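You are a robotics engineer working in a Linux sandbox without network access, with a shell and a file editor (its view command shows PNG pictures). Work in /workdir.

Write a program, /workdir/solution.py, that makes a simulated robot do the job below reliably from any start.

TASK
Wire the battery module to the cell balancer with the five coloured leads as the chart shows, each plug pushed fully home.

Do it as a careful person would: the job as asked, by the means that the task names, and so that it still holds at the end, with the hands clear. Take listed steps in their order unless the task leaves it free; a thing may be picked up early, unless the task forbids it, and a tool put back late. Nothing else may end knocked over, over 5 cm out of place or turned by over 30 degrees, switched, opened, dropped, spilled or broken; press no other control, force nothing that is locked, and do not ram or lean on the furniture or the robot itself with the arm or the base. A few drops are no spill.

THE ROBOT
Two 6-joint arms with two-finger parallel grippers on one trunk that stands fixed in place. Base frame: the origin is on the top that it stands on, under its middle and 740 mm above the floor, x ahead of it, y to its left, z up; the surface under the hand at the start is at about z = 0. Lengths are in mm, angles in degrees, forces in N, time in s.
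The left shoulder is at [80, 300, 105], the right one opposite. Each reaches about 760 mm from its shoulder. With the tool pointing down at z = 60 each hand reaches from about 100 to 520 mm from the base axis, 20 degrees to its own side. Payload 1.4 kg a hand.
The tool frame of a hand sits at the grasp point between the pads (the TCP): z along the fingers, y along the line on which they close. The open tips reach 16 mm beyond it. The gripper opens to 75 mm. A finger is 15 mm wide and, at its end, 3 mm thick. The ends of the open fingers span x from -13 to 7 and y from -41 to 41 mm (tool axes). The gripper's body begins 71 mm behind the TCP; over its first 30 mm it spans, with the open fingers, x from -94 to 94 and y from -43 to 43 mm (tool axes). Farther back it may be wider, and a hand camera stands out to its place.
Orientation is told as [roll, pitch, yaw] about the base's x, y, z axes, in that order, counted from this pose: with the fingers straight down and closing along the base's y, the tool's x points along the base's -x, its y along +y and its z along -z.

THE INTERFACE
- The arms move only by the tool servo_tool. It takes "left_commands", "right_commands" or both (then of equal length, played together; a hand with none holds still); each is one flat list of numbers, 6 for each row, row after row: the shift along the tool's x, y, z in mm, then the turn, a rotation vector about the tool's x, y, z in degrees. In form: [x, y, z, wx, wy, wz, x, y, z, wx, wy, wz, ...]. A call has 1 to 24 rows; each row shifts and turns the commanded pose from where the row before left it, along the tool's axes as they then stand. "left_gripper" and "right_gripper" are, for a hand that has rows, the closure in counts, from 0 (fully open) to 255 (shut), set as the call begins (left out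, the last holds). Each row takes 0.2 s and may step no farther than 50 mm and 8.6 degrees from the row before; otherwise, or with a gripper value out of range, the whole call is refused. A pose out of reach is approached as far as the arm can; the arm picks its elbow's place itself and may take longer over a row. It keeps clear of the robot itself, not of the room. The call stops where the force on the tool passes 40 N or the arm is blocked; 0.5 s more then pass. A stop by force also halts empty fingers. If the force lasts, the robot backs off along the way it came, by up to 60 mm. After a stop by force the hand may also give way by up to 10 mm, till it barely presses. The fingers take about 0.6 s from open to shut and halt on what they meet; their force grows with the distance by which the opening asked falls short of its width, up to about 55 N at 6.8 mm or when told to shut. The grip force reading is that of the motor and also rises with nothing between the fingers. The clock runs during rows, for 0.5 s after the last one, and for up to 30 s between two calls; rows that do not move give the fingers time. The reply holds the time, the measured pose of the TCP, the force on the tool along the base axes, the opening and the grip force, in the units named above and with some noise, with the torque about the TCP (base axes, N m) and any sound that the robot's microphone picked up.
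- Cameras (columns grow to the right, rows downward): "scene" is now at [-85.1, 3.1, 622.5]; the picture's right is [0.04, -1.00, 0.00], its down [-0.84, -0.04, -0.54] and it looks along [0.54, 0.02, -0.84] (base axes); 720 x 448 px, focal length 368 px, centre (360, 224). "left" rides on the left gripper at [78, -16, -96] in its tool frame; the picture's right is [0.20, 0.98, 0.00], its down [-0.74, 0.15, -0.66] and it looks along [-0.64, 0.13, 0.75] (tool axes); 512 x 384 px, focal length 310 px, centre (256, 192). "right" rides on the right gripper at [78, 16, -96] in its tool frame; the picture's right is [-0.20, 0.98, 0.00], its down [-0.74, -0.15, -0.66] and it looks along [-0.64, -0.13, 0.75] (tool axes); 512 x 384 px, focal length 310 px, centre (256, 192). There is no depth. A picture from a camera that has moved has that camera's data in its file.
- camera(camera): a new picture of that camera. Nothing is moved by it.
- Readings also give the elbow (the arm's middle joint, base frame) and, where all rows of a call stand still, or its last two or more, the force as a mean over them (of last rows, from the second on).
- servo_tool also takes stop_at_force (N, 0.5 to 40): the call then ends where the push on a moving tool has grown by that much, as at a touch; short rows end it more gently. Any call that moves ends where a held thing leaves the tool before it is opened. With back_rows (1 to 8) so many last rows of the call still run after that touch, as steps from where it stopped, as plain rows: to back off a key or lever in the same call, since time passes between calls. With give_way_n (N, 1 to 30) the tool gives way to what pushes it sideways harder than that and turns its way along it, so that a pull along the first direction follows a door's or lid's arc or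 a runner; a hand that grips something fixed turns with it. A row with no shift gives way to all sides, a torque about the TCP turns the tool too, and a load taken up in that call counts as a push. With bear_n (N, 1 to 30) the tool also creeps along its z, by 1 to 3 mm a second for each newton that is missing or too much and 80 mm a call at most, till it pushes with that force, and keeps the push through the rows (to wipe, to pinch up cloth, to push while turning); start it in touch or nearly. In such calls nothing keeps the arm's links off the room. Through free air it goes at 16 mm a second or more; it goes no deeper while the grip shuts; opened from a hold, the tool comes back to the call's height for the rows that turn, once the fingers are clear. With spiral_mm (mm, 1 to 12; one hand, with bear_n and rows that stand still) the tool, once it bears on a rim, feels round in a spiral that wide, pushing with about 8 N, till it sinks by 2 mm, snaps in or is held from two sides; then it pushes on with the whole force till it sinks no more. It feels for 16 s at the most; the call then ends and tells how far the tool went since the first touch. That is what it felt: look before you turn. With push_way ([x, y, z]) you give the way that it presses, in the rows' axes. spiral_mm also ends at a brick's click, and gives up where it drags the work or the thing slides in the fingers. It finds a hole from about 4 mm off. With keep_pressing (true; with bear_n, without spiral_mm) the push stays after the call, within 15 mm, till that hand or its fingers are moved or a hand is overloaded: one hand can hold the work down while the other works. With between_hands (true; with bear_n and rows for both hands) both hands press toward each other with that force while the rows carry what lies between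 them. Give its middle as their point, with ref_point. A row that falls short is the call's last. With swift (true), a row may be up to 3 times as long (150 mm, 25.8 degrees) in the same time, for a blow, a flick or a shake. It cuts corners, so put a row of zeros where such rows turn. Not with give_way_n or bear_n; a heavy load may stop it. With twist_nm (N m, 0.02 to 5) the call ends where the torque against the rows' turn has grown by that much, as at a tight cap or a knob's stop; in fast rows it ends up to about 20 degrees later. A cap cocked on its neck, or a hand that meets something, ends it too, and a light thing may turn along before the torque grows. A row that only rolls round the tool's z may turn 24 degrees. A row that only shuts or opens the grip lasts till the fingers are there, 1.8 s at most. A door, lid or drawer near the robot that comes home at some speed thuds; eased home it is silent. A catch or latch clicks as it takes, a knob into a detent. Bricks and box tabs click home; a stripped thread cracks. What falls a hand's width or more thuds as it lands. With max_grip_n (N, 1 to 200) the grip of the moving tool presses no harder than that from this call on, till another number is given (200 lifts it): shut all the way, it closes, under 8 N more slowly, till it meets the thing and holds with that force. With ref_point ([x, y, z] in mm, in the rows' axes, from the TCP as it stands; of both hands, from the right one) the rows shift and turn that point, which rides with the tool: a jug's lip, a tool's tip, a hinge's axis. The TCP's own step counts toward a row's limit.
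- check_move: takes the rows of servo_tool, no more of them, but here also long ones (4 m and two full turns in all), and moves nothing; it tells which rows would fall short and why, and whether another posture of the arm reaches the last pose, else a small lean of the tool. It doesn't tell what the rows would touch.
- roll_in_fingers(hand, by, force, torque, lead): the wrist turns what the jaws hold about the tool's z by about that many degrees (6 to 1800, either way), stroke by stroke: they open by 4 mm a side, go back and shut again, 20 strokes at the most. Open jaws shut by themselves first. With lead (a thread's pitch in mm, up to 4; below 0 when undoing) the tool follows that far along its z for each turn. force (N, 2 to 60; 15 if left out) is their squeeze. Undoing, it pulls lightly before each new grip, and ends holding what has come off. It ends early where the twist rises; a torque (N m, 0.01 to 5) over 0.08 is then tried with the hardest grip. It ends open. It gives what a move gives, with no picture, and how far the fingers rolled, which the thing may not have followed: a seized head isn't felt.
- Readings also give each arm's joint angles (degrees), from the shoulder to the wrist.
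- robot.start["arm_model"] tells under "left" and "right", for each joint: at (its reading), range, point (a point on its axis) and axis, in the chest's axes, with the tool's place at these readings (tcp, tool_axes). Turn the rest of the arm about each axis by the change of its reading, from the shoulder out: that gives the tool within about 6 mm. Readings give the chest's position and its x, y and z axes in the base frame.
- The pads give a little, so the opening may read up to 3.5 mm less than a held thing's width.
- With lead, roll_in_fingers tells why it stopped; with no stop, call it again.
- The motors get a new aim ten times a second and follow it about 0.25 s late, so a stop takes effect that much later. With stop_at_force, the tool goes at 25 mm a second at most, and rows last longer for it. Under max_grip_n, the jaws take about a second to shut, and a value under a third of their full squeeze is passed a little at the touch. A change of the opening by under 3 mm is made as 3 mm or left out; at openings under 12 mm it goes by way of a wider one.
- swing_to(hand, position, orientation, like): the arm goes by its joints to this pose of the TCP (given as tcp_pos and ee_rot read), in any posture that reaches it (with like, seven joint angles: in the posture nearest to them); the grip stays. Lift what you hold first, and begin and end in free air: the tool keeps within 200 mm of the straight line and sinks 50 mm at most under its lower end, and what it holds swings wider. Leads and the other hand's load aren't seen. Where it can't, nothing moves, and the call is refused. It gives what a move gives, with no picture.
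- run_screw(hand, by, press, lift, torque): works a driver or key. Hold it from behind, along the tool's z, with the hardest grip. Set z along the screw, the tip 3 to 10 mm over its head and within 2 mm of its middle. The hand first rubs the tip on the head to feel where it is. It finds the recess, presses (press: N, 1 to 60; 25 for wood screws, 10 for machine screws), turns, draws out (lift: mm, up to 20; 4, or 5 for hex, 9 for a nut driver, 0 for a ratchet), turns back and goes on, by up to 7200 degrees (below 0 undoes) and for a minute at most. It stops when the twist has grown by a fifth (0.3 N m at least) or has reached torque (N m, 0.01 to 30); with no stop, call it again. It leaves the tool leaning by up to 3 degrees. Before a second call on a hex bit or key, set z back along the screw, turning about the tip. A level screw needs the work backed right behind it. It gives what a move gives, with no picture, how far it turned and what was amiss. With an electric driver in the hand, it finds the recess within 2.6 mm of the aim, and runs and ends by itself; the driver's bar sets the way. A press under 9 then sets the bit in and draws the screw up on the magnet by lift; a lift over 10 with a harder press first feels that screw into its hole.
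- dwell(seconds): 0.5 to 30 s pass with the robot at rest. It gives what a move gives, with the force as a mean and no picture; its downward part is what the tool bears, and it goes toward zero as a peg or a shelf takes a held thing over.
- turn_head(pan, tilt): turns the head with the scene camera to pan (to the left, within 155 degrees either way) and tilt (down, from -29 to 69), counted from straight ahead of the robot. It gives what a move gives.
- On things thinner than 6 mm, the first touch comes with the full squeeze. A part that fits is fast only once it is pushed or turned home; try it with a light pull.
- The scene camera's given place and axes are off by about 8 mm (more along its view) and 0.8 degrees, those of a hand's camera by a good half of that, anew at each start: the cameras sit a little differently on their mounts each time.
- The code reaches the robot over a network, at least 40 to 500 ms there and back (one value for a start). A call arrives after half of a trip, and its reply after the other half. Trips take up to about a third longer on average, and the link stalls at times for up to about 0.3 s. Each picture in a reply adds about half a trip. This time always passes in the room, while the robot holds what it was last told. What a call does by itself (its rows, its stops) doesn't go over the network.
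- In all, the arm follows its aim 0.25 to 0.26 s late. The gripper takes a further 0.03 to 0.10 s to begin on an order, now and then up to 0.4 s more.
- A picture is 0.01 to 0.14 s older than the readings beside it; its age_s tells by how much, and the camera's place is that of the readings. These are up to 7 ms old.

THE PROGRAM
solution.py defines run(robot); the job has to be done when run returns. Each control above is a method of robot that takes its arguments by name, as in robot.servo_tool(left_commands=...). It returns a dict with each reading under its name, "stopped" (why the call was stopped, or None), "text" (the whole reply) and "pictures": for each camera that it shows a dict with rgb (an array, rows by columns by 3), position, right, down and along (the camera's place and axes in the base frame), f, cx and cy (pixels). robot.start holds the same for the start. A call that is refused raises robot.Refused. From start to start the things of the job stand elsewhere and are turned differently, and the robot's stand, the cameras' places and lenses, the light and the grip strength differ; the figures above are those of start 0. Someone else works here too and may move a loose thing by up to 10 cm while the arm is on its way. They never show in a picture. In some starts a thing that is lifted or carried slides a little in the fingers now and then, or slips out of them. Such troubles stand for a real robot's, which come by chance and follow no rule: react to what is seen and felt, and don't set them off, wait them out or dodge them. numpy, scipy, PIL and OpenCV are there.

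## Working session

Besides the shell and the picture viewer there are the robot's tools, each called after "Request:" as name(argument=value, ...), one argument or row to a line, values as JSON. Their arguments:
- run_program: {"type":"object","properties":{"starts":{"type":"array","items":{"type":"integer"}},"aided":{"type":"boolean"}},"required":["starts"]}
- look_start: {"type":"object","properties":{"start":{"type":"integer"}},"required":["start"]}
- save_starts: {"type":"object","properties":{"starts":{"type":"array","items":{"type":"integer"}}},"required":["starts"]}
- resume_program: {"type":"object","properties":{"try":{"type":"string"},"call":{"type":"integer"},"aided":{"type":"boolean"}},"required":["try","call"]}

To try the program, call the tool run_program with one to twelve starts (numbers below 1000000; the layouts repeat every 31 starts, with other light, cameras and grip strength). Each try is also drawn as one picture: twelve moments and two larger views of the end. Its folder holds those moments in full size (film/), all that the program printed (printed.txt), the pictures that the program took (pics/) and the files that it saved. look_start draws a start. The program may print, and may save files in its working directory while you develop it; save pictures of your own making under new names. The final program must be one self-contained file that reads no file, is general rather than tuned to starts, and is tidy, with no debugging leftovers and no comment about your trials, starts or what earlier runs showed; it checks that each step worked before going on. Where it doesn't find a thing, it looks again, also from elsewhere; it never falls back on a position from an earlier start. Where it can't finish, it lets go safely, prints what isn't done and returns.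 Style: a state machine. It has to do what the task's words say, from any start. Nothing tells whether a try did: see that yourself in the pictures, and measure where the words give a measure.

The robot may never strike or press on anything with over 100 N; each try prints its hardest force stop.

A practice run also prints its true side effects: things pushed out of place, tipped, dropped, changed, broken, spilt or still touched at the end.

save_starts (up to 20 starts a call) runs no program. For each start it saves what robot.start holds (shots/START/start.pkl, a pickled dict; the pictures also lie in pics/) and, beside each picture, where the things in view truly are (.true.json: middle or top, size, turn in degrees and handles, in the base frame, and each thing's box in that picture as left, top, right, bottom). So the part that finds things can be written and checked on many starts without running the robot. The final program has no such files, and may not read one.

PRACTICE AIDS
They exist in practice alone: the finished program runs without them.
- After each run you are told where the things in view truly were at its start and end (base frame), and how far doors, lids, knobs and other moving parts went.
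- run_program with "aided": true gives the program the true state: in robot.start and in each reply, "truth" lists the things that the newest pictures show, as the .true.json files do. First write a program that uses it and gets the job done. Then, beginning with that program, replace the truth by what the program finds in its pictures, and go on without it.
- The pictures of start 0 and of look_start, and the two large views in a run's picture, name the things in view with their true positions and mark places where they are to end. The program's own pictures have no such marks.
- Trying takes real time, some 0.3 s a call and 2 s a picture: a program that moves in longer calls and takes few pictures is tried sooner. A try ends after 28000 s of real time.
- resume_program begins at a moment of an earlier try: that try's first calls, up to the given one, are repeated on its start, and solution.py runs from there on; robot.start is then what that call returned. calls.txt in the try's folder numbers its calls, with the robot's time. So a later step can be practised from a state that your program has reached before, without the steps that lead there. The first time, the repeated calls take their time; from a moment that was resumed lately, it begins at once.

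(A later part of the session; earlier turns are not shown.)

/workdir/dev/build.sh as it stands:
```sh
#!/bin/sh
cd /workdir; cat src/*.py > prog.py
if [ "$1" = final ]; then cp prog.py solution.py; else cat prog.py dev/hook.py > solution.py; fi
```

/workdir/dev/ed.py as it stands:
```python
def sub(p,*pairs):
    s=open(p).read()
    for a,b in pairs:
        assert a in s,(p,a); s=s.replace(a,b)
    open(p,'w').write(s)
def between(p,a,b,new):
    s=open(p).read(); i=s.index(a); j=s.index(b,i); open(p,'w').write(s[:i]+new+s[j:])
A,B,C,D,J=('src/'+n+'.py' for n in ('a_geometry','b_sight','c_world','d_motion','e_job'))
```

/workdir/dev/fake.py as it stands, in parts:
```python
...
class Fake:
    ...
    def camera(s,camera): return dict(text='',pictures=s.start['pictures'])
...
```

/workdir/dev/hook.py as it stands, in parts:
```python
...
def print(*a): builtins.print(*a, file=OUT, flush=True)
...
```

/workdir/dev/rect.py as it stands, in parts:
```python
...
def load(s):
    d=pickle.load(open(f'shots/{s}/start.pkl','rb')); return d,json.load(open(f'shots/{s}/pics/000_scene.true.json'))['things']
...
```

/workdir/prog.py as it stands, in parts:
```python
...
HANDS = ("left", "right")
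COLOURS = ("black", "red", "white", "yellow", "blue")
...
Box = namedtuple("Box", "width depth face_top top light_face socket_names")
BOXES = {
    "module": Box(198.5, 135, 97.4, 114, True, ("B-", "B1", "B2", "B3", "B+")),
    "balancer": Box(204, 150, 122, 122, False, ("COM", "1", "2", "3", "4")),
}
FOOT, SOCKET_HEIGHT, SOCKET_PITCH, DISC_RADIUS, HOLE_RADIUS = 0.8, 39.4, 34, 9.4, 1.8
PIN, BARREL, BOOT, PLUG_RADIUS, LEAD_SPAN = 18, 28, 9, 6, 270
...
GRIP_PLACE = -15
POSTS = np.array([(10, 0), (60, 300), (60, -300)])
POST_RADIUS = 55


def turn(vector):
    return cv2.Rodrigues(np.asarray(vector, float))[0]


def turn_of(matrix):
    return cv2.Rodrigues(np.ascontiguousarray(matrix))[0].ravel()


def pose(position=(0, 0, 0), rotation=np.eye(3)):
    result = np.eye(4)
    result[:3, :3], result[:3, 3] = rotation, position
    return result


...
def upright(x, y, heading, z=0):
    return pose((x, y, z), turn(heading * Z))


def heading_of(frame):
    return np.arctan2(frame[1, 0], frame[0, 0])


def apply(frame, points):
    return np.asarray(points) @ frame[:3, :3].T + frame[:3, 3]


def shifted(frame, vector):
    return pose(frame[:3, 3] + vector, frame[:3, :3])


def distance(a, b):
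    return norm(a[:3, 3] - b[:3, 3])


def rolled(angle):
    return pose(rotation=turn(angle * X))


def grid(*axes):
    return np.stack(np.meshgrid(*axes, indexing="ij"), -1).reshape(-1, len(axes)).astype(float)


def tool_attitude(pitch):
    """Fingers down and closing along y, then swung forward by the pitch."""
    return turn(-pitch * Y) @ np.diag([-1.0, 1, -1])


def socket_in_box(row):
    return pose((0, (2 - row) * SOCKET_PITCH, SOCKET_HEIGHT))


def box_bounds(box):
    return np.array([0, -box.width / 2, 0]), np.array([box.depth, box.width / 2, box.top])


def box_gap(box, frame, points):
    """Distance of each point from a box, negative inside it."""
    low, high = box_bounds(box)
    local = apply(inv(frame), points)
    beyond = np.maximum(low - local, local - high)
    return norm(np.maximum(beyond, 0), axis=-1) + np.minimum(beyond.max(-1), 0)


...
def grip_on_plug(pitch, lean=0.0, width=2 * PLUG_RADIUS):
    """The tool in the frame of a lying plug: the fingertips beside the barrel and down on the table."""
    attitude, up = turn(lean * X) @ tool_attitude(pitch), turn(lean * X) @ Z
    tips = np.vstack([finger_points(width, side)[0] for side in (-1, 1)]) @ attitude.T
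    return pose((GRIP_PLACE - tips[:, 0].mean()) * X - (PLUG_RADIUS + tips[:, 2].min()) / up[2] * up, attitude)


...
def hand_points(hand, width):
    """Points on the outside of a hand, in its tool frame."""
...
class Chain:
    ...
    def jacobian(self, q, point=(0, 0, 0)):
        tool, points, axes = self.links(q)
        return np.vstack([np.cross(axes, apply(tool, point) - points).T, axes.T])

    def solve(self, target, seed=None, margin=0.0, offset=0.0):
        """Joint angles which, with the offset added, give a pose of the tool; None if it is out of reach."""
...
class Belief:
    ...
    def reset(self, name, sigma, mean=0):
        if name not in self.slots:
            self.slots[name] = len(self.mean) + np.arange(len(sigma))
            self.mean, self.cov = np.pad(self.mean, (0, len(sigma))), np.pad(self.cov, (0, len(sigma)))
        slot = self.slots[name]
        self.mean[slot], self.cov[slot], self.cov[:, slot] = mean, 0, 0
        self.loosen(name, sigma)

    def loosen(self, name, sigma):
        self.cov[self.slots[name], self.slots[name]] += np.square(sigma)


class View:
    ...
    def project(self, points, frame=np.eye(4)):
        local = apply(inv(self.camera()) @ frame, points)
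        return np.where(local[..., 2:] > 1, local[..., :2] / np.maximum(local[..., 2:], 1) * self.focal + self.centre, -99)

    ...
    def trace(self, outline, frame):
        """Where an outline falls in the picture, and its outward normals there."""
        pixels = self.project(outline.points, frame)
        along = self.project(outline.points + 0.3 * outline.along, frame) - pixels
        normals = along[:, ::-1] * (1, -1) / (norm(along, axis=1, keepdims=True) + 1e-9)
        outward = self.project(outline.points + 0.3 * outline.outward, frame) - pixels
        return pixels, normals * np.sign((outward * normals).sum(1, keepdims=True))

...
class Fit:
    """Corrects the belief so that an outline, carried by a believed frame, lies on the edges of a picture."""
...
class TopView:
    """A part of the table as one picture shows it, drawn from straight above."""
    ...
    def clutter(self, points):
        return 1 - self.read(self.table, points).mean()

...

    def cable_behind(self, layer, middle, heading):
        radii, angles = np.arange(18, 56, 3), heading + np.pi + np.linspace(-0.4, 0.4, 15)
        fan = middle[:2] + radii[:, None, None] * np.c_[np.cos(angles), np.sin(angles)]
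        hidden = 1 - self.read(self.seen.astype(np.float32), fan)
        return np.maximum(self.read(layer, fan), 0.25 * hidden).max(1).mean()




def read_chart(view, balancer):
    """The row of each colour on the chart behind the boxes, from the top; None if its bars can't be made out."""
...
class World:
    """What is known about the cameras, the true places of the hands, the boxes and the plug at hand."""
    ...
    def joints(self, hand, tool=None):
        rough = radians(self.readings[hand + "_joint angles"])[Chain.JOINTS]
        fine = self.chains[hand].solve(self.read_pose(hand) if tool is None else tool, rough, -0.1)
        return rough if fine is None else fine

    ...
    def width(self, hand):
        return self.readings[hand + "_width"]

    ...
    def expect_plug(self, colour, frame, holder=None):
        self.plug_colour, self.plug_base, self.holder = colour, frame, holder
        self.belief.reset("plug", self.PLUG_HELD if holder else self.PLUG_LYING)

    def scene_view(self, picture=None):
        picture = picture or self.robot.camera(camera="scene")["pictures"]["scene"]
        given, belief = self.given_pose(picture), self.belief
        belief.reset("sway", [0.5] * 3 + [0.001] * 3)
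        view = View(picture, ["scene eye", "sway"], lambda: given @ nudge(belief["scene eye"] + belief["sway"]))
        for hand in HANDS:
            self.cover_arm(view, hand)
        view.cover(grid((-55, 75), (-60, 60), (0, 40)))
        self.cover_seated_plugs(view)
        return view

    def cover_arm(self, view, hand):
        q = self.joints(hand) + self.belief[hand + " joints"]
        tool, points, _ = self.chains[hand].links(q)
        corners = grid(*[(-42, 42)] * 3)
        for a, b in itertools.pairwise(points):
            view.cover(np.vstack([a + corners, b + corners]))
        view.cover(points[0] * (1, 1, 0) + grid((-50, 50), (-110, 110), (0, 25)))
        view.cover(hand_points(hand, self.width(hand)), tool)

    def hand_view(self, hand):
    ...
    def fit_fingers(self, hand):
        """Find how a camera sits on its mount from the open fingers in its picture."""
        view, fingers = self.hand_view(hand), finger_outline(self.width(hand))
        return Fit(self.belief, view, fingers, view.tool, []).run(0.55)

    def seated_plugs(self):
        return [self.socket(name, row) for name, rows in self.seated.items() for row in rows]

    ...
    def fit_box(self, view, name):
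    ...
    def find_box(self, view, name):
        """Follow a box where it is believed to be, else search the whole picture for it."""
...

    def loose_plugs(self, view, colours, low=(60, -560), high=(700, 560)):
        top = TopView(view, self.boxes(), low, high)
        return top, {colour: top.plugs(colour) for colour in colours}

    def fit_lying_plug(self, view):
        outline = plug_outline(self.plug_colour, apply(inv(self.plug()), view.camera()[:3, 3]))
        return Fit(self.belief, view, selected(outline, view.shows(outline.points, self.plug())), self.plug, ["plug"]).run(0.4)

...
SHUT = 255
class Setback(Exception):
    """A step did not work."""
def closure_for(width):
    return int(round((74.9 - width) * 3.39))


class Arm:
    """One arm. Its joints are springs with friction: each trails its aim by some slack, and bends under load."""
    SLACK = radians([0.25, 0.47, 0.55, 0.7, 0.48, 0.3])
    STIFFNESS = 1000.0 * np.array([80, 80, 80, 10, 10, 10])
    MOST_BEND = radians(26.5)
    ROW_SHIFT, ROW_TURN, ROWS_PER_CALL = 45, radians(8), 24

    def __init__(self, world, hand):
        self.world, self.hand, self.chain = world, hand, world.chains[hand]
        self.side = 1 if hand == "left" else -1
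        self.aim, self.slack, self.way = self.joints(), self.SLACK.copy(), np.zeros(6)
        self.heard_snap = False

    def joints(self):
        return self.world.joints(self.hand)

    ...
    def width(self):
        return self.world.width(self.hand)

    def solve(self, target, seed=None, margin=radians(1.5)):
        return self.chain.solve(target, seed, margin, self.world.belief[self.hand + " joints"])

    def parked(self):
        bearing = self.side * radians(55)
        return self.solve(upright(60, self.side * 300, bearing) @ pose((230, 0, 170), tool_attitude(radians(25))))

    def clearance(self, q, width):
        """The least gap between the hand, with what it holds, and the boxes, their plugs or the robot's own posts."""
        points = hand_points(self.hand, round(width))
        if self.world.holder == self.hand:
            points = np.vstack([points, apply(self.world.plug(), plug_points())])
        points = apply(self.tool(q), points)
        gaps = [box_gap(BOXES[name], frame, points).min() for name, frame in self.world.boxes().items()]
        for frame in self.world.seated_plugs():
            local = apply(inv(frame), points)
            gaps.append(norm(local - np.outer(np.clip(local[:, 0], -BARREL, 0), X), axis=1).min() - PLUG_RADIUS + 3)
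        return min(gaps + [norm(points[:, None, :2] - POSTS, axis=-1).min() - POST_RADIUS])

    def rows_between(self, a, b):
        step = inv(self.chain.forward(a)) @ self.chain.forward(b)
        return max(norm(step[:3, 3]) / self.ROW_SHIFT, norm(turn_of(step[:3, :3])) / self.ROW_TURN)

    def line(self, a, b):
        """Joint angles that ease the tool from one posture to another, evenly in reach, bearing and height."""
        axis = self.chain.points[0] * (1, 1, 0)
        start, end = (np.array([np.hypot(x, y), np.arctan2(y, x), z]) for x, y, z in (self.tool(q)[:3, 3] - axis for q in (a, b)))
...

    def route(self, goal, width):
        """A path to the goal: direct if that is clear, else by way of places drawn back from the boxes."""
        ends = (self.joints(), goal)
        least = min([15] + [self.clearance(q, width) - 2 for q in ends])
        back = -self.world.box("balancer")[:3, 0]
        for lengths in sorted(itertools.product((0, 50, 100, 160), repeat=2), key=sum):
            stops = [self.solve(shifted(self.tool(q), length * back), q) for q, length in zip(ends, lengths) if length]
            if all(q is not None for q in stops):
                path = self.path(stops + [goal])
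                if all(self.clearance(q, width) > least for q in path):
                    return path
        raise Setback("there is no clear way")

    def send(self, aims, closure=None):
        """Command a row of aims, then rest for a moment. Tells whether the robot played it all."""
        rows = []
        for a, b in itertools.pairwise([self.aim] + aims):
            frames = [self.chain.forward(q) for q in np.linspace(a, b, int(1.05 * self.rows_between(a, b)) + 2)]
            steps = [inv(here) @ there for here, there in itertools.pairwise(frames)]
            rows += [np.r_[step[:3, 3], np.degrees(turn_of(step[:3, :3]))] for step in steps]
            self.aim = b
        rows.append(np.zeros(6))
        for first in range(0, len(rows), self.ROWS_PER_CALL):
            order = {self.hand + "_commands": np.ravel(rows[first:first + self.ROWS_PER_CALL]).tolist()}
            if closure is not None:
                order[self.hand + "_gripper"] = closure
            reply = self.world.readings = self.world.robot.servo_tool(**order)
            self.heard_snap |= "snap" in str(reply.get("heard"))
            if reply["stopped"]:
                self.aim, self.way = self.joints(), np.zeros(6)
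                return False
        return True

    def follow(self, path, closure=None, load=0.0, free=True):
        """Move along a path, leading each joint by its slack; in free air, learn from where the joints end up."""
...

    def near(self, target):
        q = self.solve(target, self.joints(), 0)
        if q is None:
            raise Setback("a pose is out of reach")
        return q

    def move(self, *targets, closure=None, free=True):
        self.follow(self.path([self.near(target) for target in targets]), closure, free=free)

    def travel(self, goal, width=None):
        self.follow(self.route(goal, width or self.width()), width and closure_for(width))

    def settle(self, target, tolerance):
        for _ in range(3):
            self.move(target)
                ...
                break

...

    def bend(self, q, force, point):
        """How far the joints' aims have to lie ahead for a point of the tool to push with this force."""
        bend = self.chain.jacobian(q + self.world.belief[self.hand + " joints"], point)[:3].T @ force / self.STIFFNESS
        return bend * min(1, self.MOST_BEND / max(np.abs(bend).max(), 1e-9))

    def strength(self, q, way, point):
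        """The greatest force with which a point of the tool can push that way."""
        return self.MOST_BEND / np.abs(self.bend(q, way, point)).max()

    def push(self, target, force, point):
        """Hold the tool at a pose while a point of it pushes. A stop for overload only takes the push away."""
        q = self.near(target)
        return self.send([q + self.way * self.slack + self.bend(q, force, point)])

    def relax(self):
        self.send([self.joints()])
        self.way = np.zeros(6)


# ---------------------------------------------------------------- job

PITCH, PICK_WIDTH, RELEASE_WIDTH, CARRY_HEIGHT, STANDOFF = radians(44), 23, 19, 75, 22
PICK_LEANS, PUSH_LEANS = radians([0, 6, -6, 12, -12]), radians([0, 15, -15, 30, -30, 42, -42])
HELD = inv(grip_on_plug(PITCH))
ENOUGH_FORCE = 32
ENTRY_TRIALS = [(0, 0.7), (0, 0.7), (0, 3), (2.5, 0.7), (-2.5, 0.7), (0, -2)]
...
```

```bash
cd /workdir; cat > /tmp/edit1.py <<'E'
import sys; sys.path.insert(0,'dev')
from ed import *
sub(A,('''POSTS = np.array([(10, 0), (60, 300), (60, -300)])
POST_RADIUS = 55
''','''POSTS, POST_RADII = np.array([(10, 0), (60, 300), (60, -300)]), np.array([48, 66, 66])
BASE_PLATE, BASE_PLATE_PLACES = Box(234, 114, 22, 22, False, ()), ((3, 300), (3, -300))
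'''))
sub(B,('''    def cable_behind(self''','''    def trace(self, colour, plug, length=150, step=10):
        """Frames on the cable behind a plug, one for each step for as long as it can be followed."""
        layer, place, heading = self.layer(colour), apply(plug, -(BARREL + BOOT) * X), heading_of(plug)
        frames = []
        for _ in range(length // step):
            headings = heading + np.linspace(-0.5, 0.5, 11)
            ways = np.c_[np.cos(headings), np.sin(headings), 0 * headings]
            cover = self.read(layer, place - np.linspace(0.5, 2, 7)[:, None, None] * step * ways).mean(0)
            best = np.argmax(cover - 0.05 * np.abs(headings - heading))
            place, heading = place - step * ways[best], headings[best]
            if cover[best] < 0.08 and self.read(self.seen.astype(np.float32), place[None])[0] > 0.5:
                break
            frames.append(upright(*place[:2], heading, PLUG_RADIUS))
        return frames

    def cable_behind(self'''),('''.max(1).mean()




def read''','''.max(1).mean()


def read'''))
sub(C,('belief.reset("sway", [0.5] * 3 + [0.001] * 3)','belief.reset("sway", [1.5] * 3 + [0.002] * 3)'),
 ('view.cover(points[0] * (1, 1, 0) + grid((-50, 50), (-110, 110), (0, 25)))','view.cover(grid(*np.transpose(box_bounds(BASE_PLATE))), upright(*BASE_PLATE_PLACES[HANDS.index(hand)], 0))'))
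between(D,'''        gaps = [box_gap(BOXES[name]''','''    def rows_between''','''        gaps = [box_gap(BOXES[name], frame, points).min() for name, frame in self.world.boxes().items()]
        gaps += [box_gap(BASE_PLATE, upright(*place, 0), points).min() for place in BASE_PLATE_PLACES]
        for frame in self.world.seated_plugs():
            local = apply(inv(frame), points)
            gaps.append(norm(local - np.outer(np.clip(local[:, 0], -BARREL, 0), X), axis=1).min() - PLUG_RADIUS + 3)
        return min(gaps + [(norm(points[:, None, :2] - POSTS, axis=-1) - POST_RADII).min()])

    def reaches(self, target, width, gap=6):
        """A posture for a pose that is well within reach and clear of things, or None."""
        q = self.solve(target, margin=radians(4))
        return q if q is not None and self.clearance(q, width) > gap else None

''')
between(D,'''    def route(self''','''    def send(self''','''    def detours(self, q):
        """Ways out of a posture, by rising and drawing back from the boxes, each with its length."""
        tool, back = self.tool(q), -self.world.box("balancer")[:3, 0]
        yield 0, []
        for length, height in self.DETOURS:
            shift = length * back + max(height - tool[2, 3], 0) * Z
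            via = self.solve(shifted(tool, shift), q)
            if via is not None and norm(shift) > 10:
                yield norm(shift), [via]

    def route(self, goal, width):
        """A path to the goal: the shortest that keeps well clear of things, else the one that keeps clearest."""
        ends = (self.joints(), goal)
        gaps = [self.clearance(q, width) for q in ends]
        best, widest = None, min(gaps + [4]) - 3
        for (_, first), (_, last) in sorted(itertools.product(*map(self.detours, ends)), key=lambda pair: pair[0][0] + pair[1][0]):
            path = self.path(first + last + [goal])
            along = np.linspace(0, len(path) - 1, len(path))
            wanted = np.minimum(18, np.minimum(gaps[0] - 2 + 1.5 * along, gaps[1] - 2 + 1.5 * along[::-1]))
            met = np.array([self.clearance(q, width) for q in path])
            if all(met > wanted):
                return path
            if met.min() > widest:
                best, widest = path, met.min()
        if best is None:
            raise Setback("there is no clear way")
        return best

''')
sub(D,('''    ROW_SHIFT, ROW_TURN''','''    DETOURS = ((45, 0), (90, 0), (0, 170), (45, 170), (100, 190))
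    ROW_SHIFT, ROW_TURN'''),
('''            if reply["stopped"]:
                self.aim, self.way = self.joints(), np.zeros(6)
                return False
''','''            if reply["stopped"] or "out of reach" in reply["text"]:
                self.aim, self.way = self.joints(), np.zeros(6)
                return False
'''),
('"""The least gap between the hand, with what it holds, and the boxes, their plugs or the robot\'s own posts."""','"""The least gap between the hand, with what it holds, and the boxes, their plugs or the robot\'s own stand."""'))
s=open(D).read(); s=s[:s.index('    def bend(self')]+'''    def bend(self, q, force, point):
        """How far the joints' aims have to lie ahead for a point of the tool to push with this force."""
        return self.chain.jacobian(q + self.world.belief[self.hand + " joints"], point)[:3].T @ force / self.STIFFNESS

    def share_allowed(self, q, bend):
        """How many times a bend fits into what the joints can take."""
        room = np.where(bend > 0, self.chain.limits[:, 1] - q, q - self.chain.limits[:, 0]) - radians(2)
        return (np.clip(room, 0, self.MOST_BEND) / (np.abs(bend) + 1e-9)).min()

    def strength(self, q, way, point):
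        """The greatest force with which a point of the tool can push that way."""
        return self.share_allowed(q, self.bend(q, way, point))

    def push(self, target, force, point):
        """Hold the tool at a pose while a point of it pushes. Tells whether that went without a stop."""
        q, now = self.near(target), self.joints()
        bend = q + self.way * self.slack + self.bend(q, force, point) - now
        return self.send([now + bend * min(1, self.share_allowed(now, bend))])

    def relax(self):
        self.send([self.joints()])
        self.way = np.zeros(6)


'''
open(D,'w').write(s.replace("MOST_BEND = radians(26.5)","MOST_BEND = radians(27)"))
E
python3 /tmp/edit1.py
cat > src/e_job.py <<'E'
# ---------------------------------------------------------------- job

PITCH, STEEP_PITCH, FLAT_PITCH = radians([44, 10, 55])
PICK_WIDTH, RELEASE_WIDTH, DRAW_WIDTH, HELD_WIDTH = 23, 19, 32, 10.8
CARRY_HEIGHT, STANDOFF = 75, 22
PICK_LEANS, PUSH_LEANS = radians([0, 6, -6, 12, -12]), radians([0, 15, -15, 30, -30, 42, -42])
HELD = inv(grip_on_plug(PITCH)) @ pose(-2 * Z)
ENOUGH_FORCE = 32
# Poses from which to look at a lying plug: the tool's pitch in degrees, and how far back and up from the grip.
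GLANCES = ((25, 25, 60), (25, 50, 70), (35, 30, 55), (25, 25, 100), (44, 35, 45), (25, 25, 130), (35, 0, 110))
# Places from which to look over the table: the hand, and the box and the distance to the left of its middle.
LOOKOUTS = (("right", "balancer", -170), ("left", "module", 170), ("right", "balancer", 40), ("left", "module", -40))
# Aims for the pin, aside and up from the middle of the hole.
ENTRY_TRIALS = ((0, 0.3), (0, 0), (0, -2), (2.5, 0), (-2.5, 0), (0, 2.5))
# Pushes along the socket, aside and up.
PUSHES = ((15, 0, 0), (20, 0, 0), (24, 0, 0), (27, 0, 0), (30, 0, 0), (32, 0, 0), (5, 0, 0), (31, 0, -3), (31, 3, 0), (31, -3, 0), (31, 0, 3))

# Plugging: take the plug that lies at `place` with this grip, and push it into a box with the hand leaning.
Plugging = namedtuple("Plugging", "cost colour place hand grip glance box lean")
# Drawing: take hold of a lead at `place` and lay that part of it down at `goal`.
Drawing = namedtuple("Drawing", "cost colour place hand grip goal")


class Planner:
    """Works out which plug to take next, with which hand and how."""

    def __init__(self, world, arms, rows):
        self.world, self.arms, self.rows = world, arms, rows
        self.failures, self.phantoms = [], []

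    def open_boxes(self, colour):
        return [name for name in BOXES if self.rows[colour] not in self.world.seated[name]]

    def socket(self, colour, box):
        return self.world.socket(box, self.rows[colour])

    def penalty(self, hand, place):
        return sum(200 + 200 * (failed.hand == hand) for failed in self.failures if distance(failed.place, place) < 20)

    def best_plugs(self, colour, sightings):
        """The likeliest loose plugs of a colour among sightings from several pictures, with their top views."""
        kept = []
        for sighting, top in sorted(sightings, key=lambda pair: -pair[0].merit):
            others = [frame for frame, _ in kept] + [place for name, place in self.phantoms if name == colour]
            if all(distance(sighting.frame, frame) > 22 for frame in others):
                kept.append((sighting.frame, top))
        return kept[:len(self.open_boxes(colour))]

    def ways_to_push(self, arm, socket, held=HELD):
        """The leans in which a hand can plug this socket, each with its force; a leaning wrist can push harder."""
        for lean in PUSH_LEANS:
            postures = [arm.reaches(shifted(socket @ pose(-back * X) @ rolled(lean) @ inv(held), rise * Z), RELEASE_WIDTH, 5)
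                        for back, rise in ((-2, 0), (PIN + STANDOFF, 0), (PIN + STANDOFF, CARRY_HEIGHT - SOCKET_HEIGHT))]
            if all(q is not None for q in postures):
                yield arm.strength(postures[0], socket[:3, 0], held[:3, 3]), lean

    def easiest_push(self, arm, socket):
        return min(((15 * max(ENOUGH_FORCE - force, 0) + 40 * abs(lean), lean) for force, lean in self.ways_to_push(arm, socket)),
                   default=None)

    @staticmethod
    def way_to_take(arm, plug):
        """A grip on a lying plug and a posture from which to look at it first, or None."""
        grips = (grip_on_plug(PITCH, lean, PICK_WIDTH) for lean in PICK_LEANS)
        grip = next((grip for grip in grips if arm.reaches(plug @ grip, PICK_WIDTH) is not None), None)
        for pitch, back, rise in GLANCES if grip is not None else ():
            glance = arm.reaches(shifted(plug @ pose(-back * X) @ grip_on_plug(radians(pitch)), rise * Z), PICK_WIDTH, 10)
            if glance is not None:
                return grip, glance
        return None

    def next_task(self, colour, plugs):
        """The best thing to do with a lead: to plug an end of it in or, if an end lies badly, to draw that one clear."""
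        boxes, frames = self.open_boxes(colour), [frame for frame, _ in plugs]
        pushes = {(hand, box): push for hand, box in itertools.product(HANDS, boxes)
                  if (push := self.easiest_push(self.arms[hand], self.socket(colour, box)))}
        tasks = []
        for plug, top in plugs:
            found = list(self.pluggings(colour, plug, frames, pushes))
            if not found or min(task.cost for task in found) > 2000:
                drawing = min(self.drawings(colour, plug, top, pushes), key=lambda task: task.cost, default=None)
                if drawing and drawing.cost < 2000:
                    return drawing
            tasks += found
        return min(tasks, key=lambda task: task.cost, default=None)

    def pluggings(self, colour, plug, plugs, pushes):
        for hand, arm in self.arms.items():
            way = self.way_to_take(arm, plug)
            for box in [box for box in BOXES if way and (hand, box) in pushes]:
                socket, (effort, lean) = self.socket(colour, box), pushes[hand, box]
                leftmost = apply(inv(socket), plug[:3, 3])[1] >= max(apply(inv(socket), other[:3, 3])[1] for other in plugs)
                crossed = len(plugs) == 2 and leftmost != (box == "module")
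                cost = (effort + distance(plug, socket) + 500 * crossed - 0.05 * arm.side * (plug[1, 3] + socket[1, 3])
                        + 2 * self.penalty(hand, plug))
                yield Plugging(cost, colour, plug, hand, *way, box, lean)

    def open_places(self, colour, plug, top, pushes):
        """Places before the boxes where a plug could be laid down and taken up again, the best first."""
        balancer = self.world.box("balancer")
        anchors = [self.socket(colour, box) for box in BOXES if box not in self.open_boxes(colour)]
        aside = apply(inv(balancer), plug[:3, 3])[1]
        places = [balancer @ upright(-back, np.clip(aside, -190, 400) + shift, heading, PLUG_RADIUS)
                  for back in (50, 90, 130) for shift in range(-160, 161, 40) for heading in radians([0, 30, -30])]

        def cost(place):
            turned = norm(turn_of(place[:3, :3].T @ plug[:3, :3]))
            return distance(place, plug) + 60 * turned + 500 * top.clutter(apply(place, grid(range(-60, 20, 5), range(-20, 21, 5), 0)))

        for place in sorted(places, key=cost):
            slack = all(distance(anchor @ pose(-BARREL * X), place @ pose(-BARREL * X)) < LEAD_SPAN - 50 for anchor in anchors)
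            if slack and distance(place, plug) > 45 and any(self.way_to_take(self.arms[hand], place) for hand in {hand for hand, _ in pushes}):
                yield place

    def drawings(self, colour, plug, top, pushes):
        """Ways to move a plug to an open place, by its barrel or by its cable, with the fingers nearly upright."""
        holds = [plug] + [frame @ pose(-GRIP_PLACE * X) for frame in top.trace(colour, plug)[1::2]]
        grips = [upright(GRIP_PLACE, 0, flip) @ pose(-GRIP_PLACE * X) @ grip_on_plug(pitch)
                 for pitch in (STEEP_PITCH, 3 * STEEP_PITCH) for flip in (0, np.pi)]
        places = list(itertools.islice(self.open_places(colour, plug, top, pushes), 3))
        for (hand, arm), (number, hold), grip in itertools.product(self.arms.items(), enumerate(holds), grips):
            q = arm.reaches(hold @ grip, DRAW_WIDTH, 12)
            for rank, place in enumerate(places if q is not None else []):
                goal = place @ inv(plug) @ hold
                end = arm.reaches(goal @ grip, DRAW_WIDTH, 12)
                if end is not None and np.abs(end - q).max() < radians(170):
                    crowd = top.clutter(apply(hold, grid(GRIP_PLACE + np.arange(-12, 13, 4), (-18, -14, -10, 10, 14, 18), 0)))
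                    cost = 25 * number + 40 * rank + 600 * crowd + 30 * norm(end - q) + 3 * self.penalty(hand, hold)
                    yield Drawing(cost - 0.2 * arm.side * hold[1, 3], colour, hold, hand, grip, goal)
                    break


class Job:
    """The state machine. Each state does one step, checks it, and returns the next state."""
    MOST_SETBACKS = 25

    def __init__(self, robot):
        self.robot, self.world = robot, World(robot)
        self.arms = {hand: Arm(self.world, hand) for hand in HANDS}
        self.planner, self.task, self.setbacks, self.regrips = None, None, 0, set()

    def run(self):
        state = self.clear_view
        while state:
            try:
                state = state()
            except (Setback, self.robot.Refused) as trouble:
                print(f"{state.__name__}: {trouble}")
                self.setbacks += 1
                state = self.recover if self.setbacks < self.MOST_SETBACKS else None
        self.report()

    @property
    def arm(self):
        return self.arms[self.task.hand]

    def socket(self):
        return self.planner.socket(self.task.colour, self.task.box)

    def report(self):
        missing = [f"{colour} lead to the {name}" for colour in COLOURS
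                   for name in (self.planner.open_boxes(colour) if self.planner else BOXES)]
        print("Not done: " + ", ".join(missing) if missing else "All ten plugs are home.")

    def turn_head(self, pan, tilt):
        self.world.readings = self.robot.turn_head(pan=pan, tilt=tilt)

    def look(self, hand):
        """A picture from a hand, and the boxes that could be fitted in it."""
        view = self.world.hand_view(hand)
        return view, [name for name in BOXES if self.world.fit_box(view, name)]

    # ---- getting ready

    def clear_view(self):
        for hand, arm in self.arms.items():
            x, y, _ = arm.tool()[:3, 3]
            raised = arm.solve(pose((x - 60, y, 165), tool_attitude(radians(25))))
            arm.follow(arm.path([raised, arm.parked()]))
            self.world.fit_fingers(hand)
        return self.study_bench

    def study_bench(self):
        for pan, tilt in ((0, 38), (-15, 34), (15, 42), (0, 28)):
            self.turn_head(pan, tilt)
            view = self.world.scene_view()
            if all([self.world.find_box(view, name) for name in ("balancer", "module")]):
                rows = read_chart(view, self.world.box("balancer"))
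                if rows:
                    self.planner = Planner(self.world, self.arms, rows)
                    self.turn_head(0, 57)
                    return self.calibrate_hands
        print("The boxes or the chart could not be made out.")
        return None

    def calibrate_hands(self):
        for (hand, arm), name in zip(self.arms.items(), BOXES):
            q = arm.solve(self.world.box(name) @ pose((-110, 0, 100), tool_attitude(radians(35))))
            if q is not None:
                arm.travel(q, PICK_WIDTH)
                self.look(hand)
                arm.travel(arm.parked())
        return self.survey

    # ---- choosing the next plug

    def views_of_table(self):
        """Top views of the table: from the head, then from the hands, then from the head turned aside."""
        world = self.world
        view = world.scene_view()
        world.fit_box(view, "balancer")
        if not world.find_box(view, "module"):
            raise Setback("the module isn't in sight")
        yield TopView(view, world.boxes(), (60, -560), (700, 560))
        for hand, name, aside in LOOKOUTS:
            arm, spot = self.arms[hand], world.box(name) @ pose((-40, aside, 0))
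            q = arm.reaches(spot @ pose((-120, 0, 170), tool_attitude(0)), PICK_WIDTH, 15)
            if q is not None:
                arm.travel(q, PICK_WIDTH)
                view, _ = self.look(hand)
                top = TopView(view, world.boxes(), spot[:2, 3] - 200, spot[:2, 3] + 200)
                arm.travel(arm.parked())
                yield top
        for pan in (35, -35):
            self.turn_head(pan, 57)
            view = world.scene_view()
            self.turn_head(0, 57)
            yield TopView(view, world.boxes(), (0, -700), (750, 700))

    def survey(self):
        planner, self.task = self.planner, None
        colours = sorted(filter(planner.open_boxes, COLOURS), key=lambda colour: len(planner.open_boxes(colour)))
        if not colours:
            return None
        sightings = {colour: [] for colour in colours}
        for top in self.views_of_table():
            for colour in colours:
                sightings[colour] += [(sighting, top) for sighting in top.plugs(colour)]
            plugs = planner.best_plugs(colours[0], sightings[colours[0]])
            if len(plugs) == len(planner.open_boxes(colours[0])):
                break
        for colour in colours:
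            self.task = planner.next_task(colour, planner.best_plugs(colour, sightings[colour]))
            if self.task:
                return self.approach if isinstance(self.task, Plugging) else self.draw_clear
        planner.phantoms.clear()
        raise Setback("no plug can be taken")

    def draw_clear(self):
        arm, task = self.arm, self.task
        start, end = task.place @ task.grip, task.goal @ task.grip
        arm.travel(arm.near(shifted(start, 45 * Z), arm.solve(start)), DRAW_WIDTH)
        arm.settle(shifted(start, 18 * Z), 3)
        arm.move(shifted(start, -5 * Z), free=False)
        arm.grip(SHUT)
        for q in arm.line(arm.near(shifted(start, 18 * Z)), arm.solve(shifted(end, 18 * Z)))[::2]:
            arm.follow([q], free=False)
            if distance(arm.tool(), arm.tool(q)) > 18:
                raise Setback("the lead is caught")
        arm.move(shifted(end, 2 * Z), free=False)
        self.planner.failures.append(task)
        return self.withdraw

    # ---- taking it

    def approach(self):
        arm, world, task = self.arm, self.world, self.task
        arm.travel(task.glance, PICK_WIDTH)
        view, _ = self.look(arm.hand)
        top = TopView(view, world.boxes(), task.place[:2, 3] - 110, task.place[:2, 3] + 110)
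        near = [sighting.frame for sighting in top.plugs(task.colour)
                if np.all(np.abs(apply(inv(task.place), sighting.frame[:3, 3])) < (32, 20, 1)) and sighting.frame[:3, 0] @ task.place[:3, 0] > 0.8]
        if not near:
            self.planner.phantoms.append((task.colour, task.place))
            raise Setback("the plug isn't where it was seen")
        world.expect_plug(task.colour, near[0])
        if not world.fit_lying_plug(view):
            raise Setback("the plug's outline isn't clear")
        return self.grasp

    def grasp(self):
        arm, world = self.arm, self.world

        def at_plug(rise):
            plug = world.plug()
            return shifted(upright(*plug[:2, 3], heading_of(plug), PLUG_RADIUS) @ self.task.grip, rise * Z)

        arm.settle(at_plug(22), 3)
        world.fit_lying_plug(world.hand_view(arm.hand))
        arm.settle(at_plug(12), 2)
        arm.move(at_plug(-4), free=False)
        self.close_on_plug(HELD)
        return self.carry

    def close_on_plug(self, held):
        self.arm.grip(SHUT)
        self.check_hold()
        self.world.expect_plug(self.task.colour, held, self.arm.hand)

    def check_hold(self):
        if abs(self.arm.width() - HELD_WIDTH) > 1.2:
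            raise Setback("the fingers don't have the barrel")

    def carry(self):
        arm, world = self.arm, self.world
        plug = arm.tool() @ world.plug()
        drawn_back = shifted(arm.tool(), -12 * plug[:3, 0] + 25 * Z)
        arm.move(drawn_back, shifted(drawn_back, (CARRY_HEIGHT - PLUG_RADIUS - 25) * Z))
        above = arm.solve(self.tool_at(-STANDOFF, 0, CARRY_HEIGHT - SOCKET_HEIGHT))
        if above is None:
            raise Setback("the socket is out of reach")
        arm.travel(above)
        self.look_at_socket()
        return self.enter

    # ---- plugging it in

    def tool_at(self, depth, aside=0.0, up=0.0):
        """The tool's pose with the pin's tip this deep in the socket."""
        return self.socket() @ pose((depth - PIN, aside, up)) @ rolled(self.task.lean) @ inv(self.world.plug())

    def tip(self):
        """The pin's tip in the socket's frame."""
        return apply(inv(self.socket()) @ self.arm.tool() @ self.world.plug(), PIN * X)

    def push(self, depth, force, aside=0.0, up=0.0):
        return self.arm.push(self.tool_at(depth, aside, up), self.socket()[:3, :3] @ force, self.world.plug()[:3, 3])

    def look_at_socket(self):
        self.check_hold()
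        self.world.belief.loosen("plug", (0.5, 0, 0.3, 0, 0.01, 0.003))
        if self.task.box not in self.look(self.arm.hand)[1]:
            raise Setback("the socket isn't where it was seen")

    def enter(self):
        arm = self.arm
        for aside, up in ENTRY_TRIALS:
            for depth in (-STANDOFF, -12):
                arm.move(self.tool_at(depth, aside, up))
                self.look_at_socket()
            for depth in (-7, -4, -2):
                arm.move(self.tool_at(depth, aside, up))
                if depth > -7 and norm(self.tip()[1:] - (aside, up)) < 1.2:
                    break
            arm.heard_snap = False
            for depth in (3, 7, 10):
                arm.move(self.tool_at(depth, aside, up), free=False)
            self.push(10, (4, 0, 0), aside, up)
            before = self.tip()[0]
            self.push(14, (10, 0, 0), aside, up)
            if arm.heard_snap or self.tip()[0] > min(before + 3.3, 14.5):
                return self.push_home
            arm.relax()
            arm.move(self.tool_at(-8, *self.tip()[1:]), free=False)
        raise Setback("the pin didn't find the hole")

    def push_home(self):
        arm = self.arm
        for force in PUSHES:
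            if arm.heard_snap or not self.push(PIN + 3, force):
                break
        arm.relax()
        if self.task.box == "module":
            self.world.belief.loosen("module", (1.5, 1, 0.012))
        if not arm.heard_snap:
            raise Setback("the plug didn't snap home")
        self.world.seated[self.task.box].add(self.planner.rows[self.task.colour])
        return self.let_go

    def let_go(self):
        arm = self.arm
        arm.relax()
        arm.grip(closure_for(RELEASE_WIDTH))
        self.world.holder = None
        inward, _, up = (self.socket() @ rolled(self.task.lean))[:3, :3].T
        off = shifted(arm.tool(), 20 * up - 6 * inward)
        arm.move(off, shifted(off, 45 * Z - 20 * inward))
        arm.travel(arm.parked())
        return self.survey

    # ---- getting out of trouble

    def recover(self):
        if not self.task:
            return self.survey
        self.planner.failures.append(self.task)
        self.arm.relax()
        if self.world.holder and self.arm.width() > 3:
            self.world.holder, holder = None, self.world.holder
            return self.set_down
        self.world.holder = None
        return self.withdraw

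    def set_down(self):
        arm, task = self.arm, self.task
        spot = task.place @ task.grip
        arm.move(shifted(arm.tool(), -25 * self.world.box("balancer")[:3, 0]), free=False)
        arm.travel(arm.solve(shifted(spot, 40 * Z)))
        arm.move(shifted(spot, 3 * Z))
        return self.withdraw

    def withdraw(self):
        arm = self.arm
        arm.grip(closure_for(PICK_WIDTH))
        if arm.tool()[2, 3] < 90:
            arm.move(shifted(arm.tool(), (95 - arm.tool()[2, 3]) * Z))
        arm.travel(arm.parked())
        return self.survey


def run(robot):
    Job(robot).run()
E
python3 - <<'E'
import sys; sys.path.insert(0,'dev')
from ed import *
sub(D,('''    def near(self, target):
        q = self.solve(target, self.joints(), 0)''','''    def near(self, target, seed=None):
        q = self.solve(target, self.joints() if seed is None else seed, 0)'''))
between(C,'    def loose_plugs','    def fit_lying_plug','')
E
```

```text
(no output)
```

```bash
cd /workdir; cat > dev/hook.py <<'E'


# ================= dev hook =================
import builtins, pickle, time, traceback, os
np.set_printoptions(suppress=True, linewidth=200, precision=1)
OUT = open(os.environ.get('OUTF', 'out.txt'), 'w')
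def print(*a): builtins.print(*a, file=OUT, flush=True)
class Rec:
    def __init__(s, robot):
        s.r, s.start, s.Refused, s.log, s.truth = robot, robot.start, robot.Refused, [('start', {}, robot.start)], robot.start.get('truth')
        s.module = None
    def __getattr__(s, name):
        def call(**k):
            r = getattr(s.r, name)(**k); s.log.append((name, k, r)); s.truth = r.get('truth') or s.truth
            for t in s.truth or []:
                if 'module' in t['name']:
                    m = (*t['centre'][:2], t['yaw'])
                    if s.module and m != s.module: print('      !! module moved', s.module, m) if norm(np.subtract(m, s.module)) > 2.5 else None
                    s.module = m
            if r.get('stopped'): print('      !! stop', r['stopped'][:110])
            if 'out of reach' in r['text']: print('      !!', [l for l in r['text'].splitlines() if 'out of reach' in l][0][40:200])
            if r.get('heard'): print('      heard', r['heard'])
            return r
        return call
    def save(s):
        out = []
        for n, k, r in s.log:
            r = dict(r); r['pictures'] = {c: dict(p, rgb=cv2.imencode('.png', np.asarray(p['rgb']))[1]) for c, p in (r.get('pictures') or {}).items()}
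            out.append((n, k, r))
        pickle.dump(out, open('log.pkl', 'wb')); pickle.dump(REC, open('rec.pkl', 'wb'))
JOB = None; REC = []; STATE = ['']; BAL = []
def brief(F): return f"({F[0,3]:.0f} {F[1,3]:.0f} {F[2,3]:.0f} h{np.degrees(heading_of(F)):.0f})"
def true_box(name):
    if name == 'module':
        m = JOB.robot.module
        return m and upright(m[0], m[1], radians(m[2] + 90)) @ pose(-67.5 * X)
    if not BAL:
        b = JOB.world.belief['balancer']
        BAL.append(upright(min((419.5, 369.5), key=lambda v: abs(v - b[0])), round((b[1] + 38) / 50) * 50 - 38, 0) if abs(b[2]) < .2 else JOB.world.box('balancer'))
    return BAL[0]
def true_plug(colour, near):
    T = [t for t in (JOB.robot.truth or []) if t['name'] == colour + ' banana plug']
    if not T: return None
    t = min(T, key=lambda t: norm(np.array(t['centre']) - near[:3, 3]))
    return upright(*t['centre'][:2], radians(t['yaw'] + 90), t['centre'][2]) @ pose(rotation=turn(radians(t['tilt'] - 90) * Y)) @ pose((9.5, 0, 0))
def note(kind, **more):
    j = JOB; w = j.world
    if not isinstance(j.task, Plugging): return ''
    F = j.arm.tool() @ w.plug() if w.holder else w.plug()
    S = j.socket(); bel = inv(S) @ F; G = true_plug(j.task.colour, F); B = true_box(j.task.box) if G is not None else None
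    tru = None if B is None else inv(B @ socket_in_box(j.planner.rows[j.task.colour])) @ G
    REC.append(dict(kind=kind, state=STATE[0], call=len(j.robot.log) - 1, hand=j.task.hand, colour=j.task.colour, box=j.task.box, lean=j.task.lean, q=j.arm.joints(), aim=j.arm.aim.copy(),
                    way=j.arm.way.copy(), off=w.belief[j.task.hand + ' joints'].copy(), plug=w.plug(), bel=bel, tru=tru, held=bool(w.holder), **more))
    tip = apply(bel, PIN * X)
    if tru is None: return f"tip {tip}"
    if not w.holder: return f"err {(inv(tru) @ bel)[:3, 3]} {np.degrees(heading_of(inv(tru) @ bel)):.1f}"
    return f"tip {tip} true {apply(tru, PIN * X)} p{np.degrees(-tru[2, 0]):.0f} h{np.degrees(heading_of(tru)):.0f}"
def wrap(cls, name, after):
    f = getattr(cls, name)
    def g(s, *a, **k):
        r = f(s, *a, **k); after(s, r, *a, **k); return r
    g.__name__ = name; setattr(cls, name, g)
def state(name):
    f = getattr(Job, name)
    def g(s):
        print(f"[{len(s.robot.log)-1}] t={s.world.readings['time']} {name}"); STATE[0] = name
        r = f(s)
        if name == 'survey' and s.task:
            t = s.task; print('  == TASK', t.colour, brief(t.place), t.hand, *((t.box, 'lean', round(np.degrees(t.lean))) if isinstance(t, Plugging) else ('DRAW to', brief(t.goal))), 'cost', round(t.cost))
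        if name in ('approach', 'grasp', 'carry', 'push_home'): print('    ', note(name), 'w', s.arm.width(), s.world.belief['plug'][:3], np.degrees(s.world.belief['plug'][4:]))
        if name == 'calibrate_hands': true_box('balancer'); print('    ', *[brief(b) for b in s.world.boxes().values()], *[np.degrees(s.world.belief[h + ' joints']) for h in HANDS], *[s.world.belief[h + ' eye'][:3] for h in HANDS])
        return r
    g.__name__ = name; setattr(Job, name, g)
for n in 'clear_view study_bench calibrate_hands survey approach grasp carry enter push_home let_go recover set_down inspect draw_clear withdraw regrip give_up'.split():
    if hasattr(Job, n): state(n)
FITS = []
_fit = Fit.run
def fit_run(s, least):
    F0 = inv(s.view.camera()) @ s.frame(); r = _fit(s, least); d = inv(F0) @ inv(s.view.camera()) @ s.frame()
    what = [n for n, sl in s.belief.slots.items() if sl[0] in s.slots and n not in s.view.blocks] or ['fingers']
    print(f"      fit[{len(JOB.robot.log)-1}] {what[0]} n={len(s.outline.points)} hits={s.hits:.2f} {'ok' if r else 'REJ'} d={d[:3,3]} {np.degrees(turn_of(d[:3,:3]))}")
    if os.environ.get('FITS'): FITS.append((len(JOB.robot.log) - 1, what[0], s.view.project(s.outline.points, s.frame()), r, s.view))
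    return r
Fit.run = fit_run
MOVES = []
def after_follow(s, r, path, closure=None, load=0.0, free=True):
    e = s.tool()[:3, 3] - s.tool(path[-1])[:3, 3]
    print(f"      move n={len(path)} at {s.tool()[:3,3]} err {e}", note('move', goal=path[-1], free=free) if STATE[0] == 'enter' else '')
wrap(Arm, 'follow', after_follow)
wrap(Job, 'push', lambda s, r, d, f, *a: print(f"      push {f} {note('push', force=f)} F {s.world.readings[s.task.hand+'_contact_force']} bend {np.degrees(s.arm.aim-s.arm.joints())[3:5]}"))
wrap(Job, 'look_at_socket', lambda s, r: print('      looked', note('look')))
wrap(World, 'fit_lying_plug', lambda s, r, v: print('      lying', note('lying')))
wrap(TopView, 'plugs', lambda s, r, c: print('      plugs', c, ' '.join(f"{x.merit:.2f}{brief(x.frame)}" for x in r)))
def run(robot):
    global JOB
    rec = Rec(robot); JOB = Job(rec); t0 = time.process_time()
    if 'LIMIT' in globals(): LIMIT(JOB)
    try: JOB.run()
    except Exception: print(traceback.format_exc())
    finally:
        print('END t', JOB.world.readings['time'], 'cpu', round(time.process_time() - t0), 'setbacks', JOB.setbacks)
        builtins.print('seated', sum(map(len, JOB.world.seated.values())), 'setbacks', JOB.setbacks)
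        if not os.environ.get('OUTF'): rec.save()
E
cat > dev/plan.py <<'E'
# offline: plan every lead in every layout from its start picture, and try the routes
import sys,pickle,json,time; sys.path.insert(0,'.')
from prog import *
np.set_printoptions(suppress=True,precision=0,linewidth=200)
B=pickle.load(open('tmp/boxes.pkl','rb')); ROW=dict(black=0,white=1,yellow=2,blue=3,red=4)
def brief(F): return f"({F[0,3]:.0f} {F[1,3]:.0f} h{np.degrees(heading_of(F)):.0f})"
class R: pass
for s in map(int,sys.argv[1:]) if sys.argv[1:] else range(31):
    r=R(); r.start=pickle.load(open(f'shots/{s}/start.pkl','rb')); w=World(r); arms={h:Arm(w,h) for h in HANDS}
    for n,F in zip(BOXES,B[s]): w.belief.reset(n,(1,1,.01),(F[0,3],F[1,3],heading_of(F)))
    v=w.scene_view(r.start['pictures']['scene']); [w.fit_box(v,n) for n in BOXES]; top=TopView(v,w.boxes(),(60,-560),(700,560))
    P=Planner(w,arms,ROW); T=json.load(open(f'shots/{s}/pics/000_scene.true.json'))['things']; out=f'{s}: '; t0=time.time()
    for c in COLOURS:
        plugs=[(upright(*t['centre'][:2],radians(t['yaw']+90),6)@pose((9.5,0,0)),top) for t in T if t['name']==c+' banana plug']
        if len(plugs)<2: out+=f' {c}:{len(plugs)}seen'
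        for k in range(2):
            t=P.next_task(c,plugs)
            if t is None: out+=f' {c} NONE'; break
            a=arms[t.hand]
            def go(q0,q1,width):
                a.joints=lambda: q0
                try: p=a.route(q1,width); g=min(a.clearance(q,width) for q in p); return f'[{g:.0f}]' if g<6 else ''
                except Setback: return '[NOWAY]'
            if isinstance(t,Drawing): out+=f' {c} DRAW {t.hand[0]}{brief(t.place)}->{brief(t.goal)} c{t.cost:.0f}'+go(a.parked(),a.solve(shifted(t.place@t.grip,45*Z)),32); break
            S=P.socket(c,t.box); f=[f for f,l in P.ways_to_push(a,S) if l==t.lean][0]
            out+=f" {c[:3]}:{t.hand[0]}{t.box[0]}{np.degrees(t.lean):.0f}"+(f'(F{f:.0f})' if f<31 else '')+go(a.parked(),t.glance,23)
            w.expect_plug(c,HELD,t.hand); q1=a.solve(shifted(t.place@t.grip,69*Z-12*t.place[:3,0])); q2=a.solve(S@pose((-40,0,35))@rolled(t.lean)@inv(HELD))
            out+=go(q1,q2,11) if q1 is not None else '[LIFT]'; w.holder=None; w.seated[t.box].add(ROW[c])
            inward,_,up=(S@rolled(t.lean))[:3,:3].T; q3=a.solve(shifted(S@rolled(t.lean)@inv(HELD),20*up-26*inward+45*Z)); out+=go(q3,a.parked(),19) if q3 is not None else '[OFF]'
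            plugs=[p for p in plugs if p[0] is not t.place]
    print(out,f'{time.time()-t0:.0f}s',flush=True)
E
sh dev/build.sh; (python3 dev/plan.py $(seq 0 15) > tmp/p1.txt 2>&1 &) ; python3 dev/plan.py $(seq 16 30) > tmp/p2.txt 2>&1; sleep 10; cat tmp/p1.txt tmp/p2.txt
```

```text
0:  bla:lb-42 bla:lm-42(F28) red:rb42(F30) red NONE white NONE yellow NONE blue NONE 5s
1:  bla:rb-42 bla:lm-42(F30) red:rb42(F28) red NONE white NONE yellow NONE blue NONE 5s
2:  bla:lm-42 bla:rb-42 red:rb42(F28) red NONE white NONE yellow NONE blue NONE 5s
3:  bla:lm-42(F30) bla:rb-42 red:rb42(F28) red NONE white NONE yellow NONE blue NONE 5s
4:  bla:lm-42(F30) bla:lb-42 red:rb42(F30) red NONE white NONE yellow NONE blue NONE 6s
5:  bla:lm-42(F30) black NONE red:rb42(F28) red NONE white NONE yellow NONE blue NONE 5s
6:  bla:lm-42(F29) black NONE red:lm42[NOWAY] red:rb42(F28) white NONE yellow NONE blue NONE 5s
7:  bla:lb-42 bla:lm-42(F28) red:rb42(F29) red NONE white NONE yellow NONE blue NONE 5s
8:  bla:lm-42 bla:rb-42 red:rb42(F28) red NONE white NONE yellow NONE blue NONE 4s
9:  bla:lm-42(F29)[6] bla:lb-42 red:rb42(F31) red NONE white NONE yellow NONE blue NONE 5s
10:  bla:lm-42(F30) black NONE red:rb42(F28) red NONE white NONE yellow NONE blue NONE 4s
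11:  bla:lm-42(F29) bla:lb-42 red:rb42(F29) red NONE white NONE yellow NONE blue NONE 4s
12:  bla:lm-42 bla:rb-42 red:rb42(F28) red NONE white NONE yellow NONE blue NONE 4s
13:  bla:lm-42(F29) bla:lb-42 red:rb42(F29) red NONE white NONE yellow NONE blue NONE 4s
14:  bla:lm-42(F29) black NONE red:lm42[NOWAY] red:rb42(F28) white NONE yellow NONE blue NONE 4s
15:  bla:lm-42(F30) black NONE red:rm42 red:rb42(F28) white NONE yellow NONE blue NONE 4s
16:  bla:lm-42(F28) bla:lb-42 red:rb42(F31) red NONE white NONE yellow NONE blue NONE 5s
17:  bla:lm-42(F29) bla:rb-42 red:rb42(F28) red NONE white NONE yellow NONE blue NONE 5s
18:  bla:lm-42(F29) bla:lb-42 red:rb42(F31) red NONE white NONE yellow NONE blue NONE 5s
19:  bla:lm-42 bla:rb-42 red:rb42(F28) red NONE white NONE yellow NONE blue NONE 5s
20:  bla:lm-42(F29) black NONE red:lm42 red:rb42(F28) white NONE yellow NONE blue NONE 5s
21:  bla:lm-42 bla:rb-42 red:rb42(F29) red NONE white NONE yellow NONE blue NONE 5s
22:  bla:lm-42 black NONE red:rb42(F28) red NONE white NONE yellow NONE blue NONE 5s
23:  bla:lm-42(F31) bla:rb-42 red:rb42(F28) red NONE white NONE yellow NONE blue NONE 5s
24:  bla:lm-42(F29) black NONE red:lm42[OFF] red:rb42(F28) white NONE yellow NONE blue NONE 4s
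25:  bla:lm-42(F28) black NONE red:lm42 red:rb42(F29) white NONE yellow NONE blue NONE 4s
26:  bla:lm-42(F29) black NONE red:rb42(F28) red NONE white NONE yellow NONE blue NONE 4s
27:  bla:lm-42 bla:rb-42 red:rb42(F28) red NONE white NONE yellow NONE blue NONE 4s
28:  bla:lm-42 bla:rb-42 red:rb42(F29) red NONE white NONE yellow NONE blue NONE 4s
29:  bla:lm-42(F30) bla:lb-42(F29) red NONE white NONE yellow NONE blue NONE 5s
30:  bla:lm-42(F30) black NONE red:rm42 red:rb42(F28) white NONE yellow NONE blue NONE 4s
```

```bash
cd /workdir; cat > /tmp/t.py <<'E'
import sys,pickle; sys.path.insert(0,'.')
from prog import *
np.set_printoptions(suppress=True,precision=1,linewidth=200)
B=pickle.load(open('tmp/boxes.pkl','rb'))
class R: pass
s=1; r=R(); r.start=pickle.load(open(f'shots/{s}/start.pkl','rb')); w=World(r); arms={h:Arm(w,h) for h in HANDS}
for n,F in zip(BOXES,B[s]): w.belief.reset(n,(1,1,.01),(F[0,3],F[1,3],heading_of(F)))
S=w.socket('balancer',2); a=arms['left']
for lean in PUSH_LEANS:
    o=[]
    for back,rise in ((-2,0),(0,0),(40,0),(40,35)):
        q=a.solve(shifted(S@pose(-back*X)@rolled(lean)@inv(HELD),rise*Z),margin=radians(4)); o.append(None if q is None else round(a.clearance(q,19),1))
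    print(np.degrees(lean).round(),o)
P=apply(inv(HELD),hand_points('left',19)); print(P[np.argsort(-P[:,0])[:6]])
E
python3 /tmp/t.py
```

```text
0.0 [np.float64(4.7), np.float64(6.7), np.float64(46.2), np.float64(48.1)]
15.0 [None, None, None, None]
-15.0 [np.float64(4.0), np.float64(6.0), np.float64(46.0), np.float64(48.1)]
30.0 [None, None, None, None]
-30.0 [np.float64(3.3), np.float64(5.3), np.float64(43.6), np.float64(47.4)]
42.0 [None, None, None, None]
-42.0 [np.float64(1.6), np.float64(3.5), np.float64(43.4), np.float64(46.5)]
[[ -3.4 -28.7 125. ]
 [ -3.4 -14.3 125. ]
 [ -3.4  28.7 125. ]
 [ -3.4  43.  125. ]
 [ -3.4  14.3 125. ]
 [ -3.4   0.  125. ]]
```

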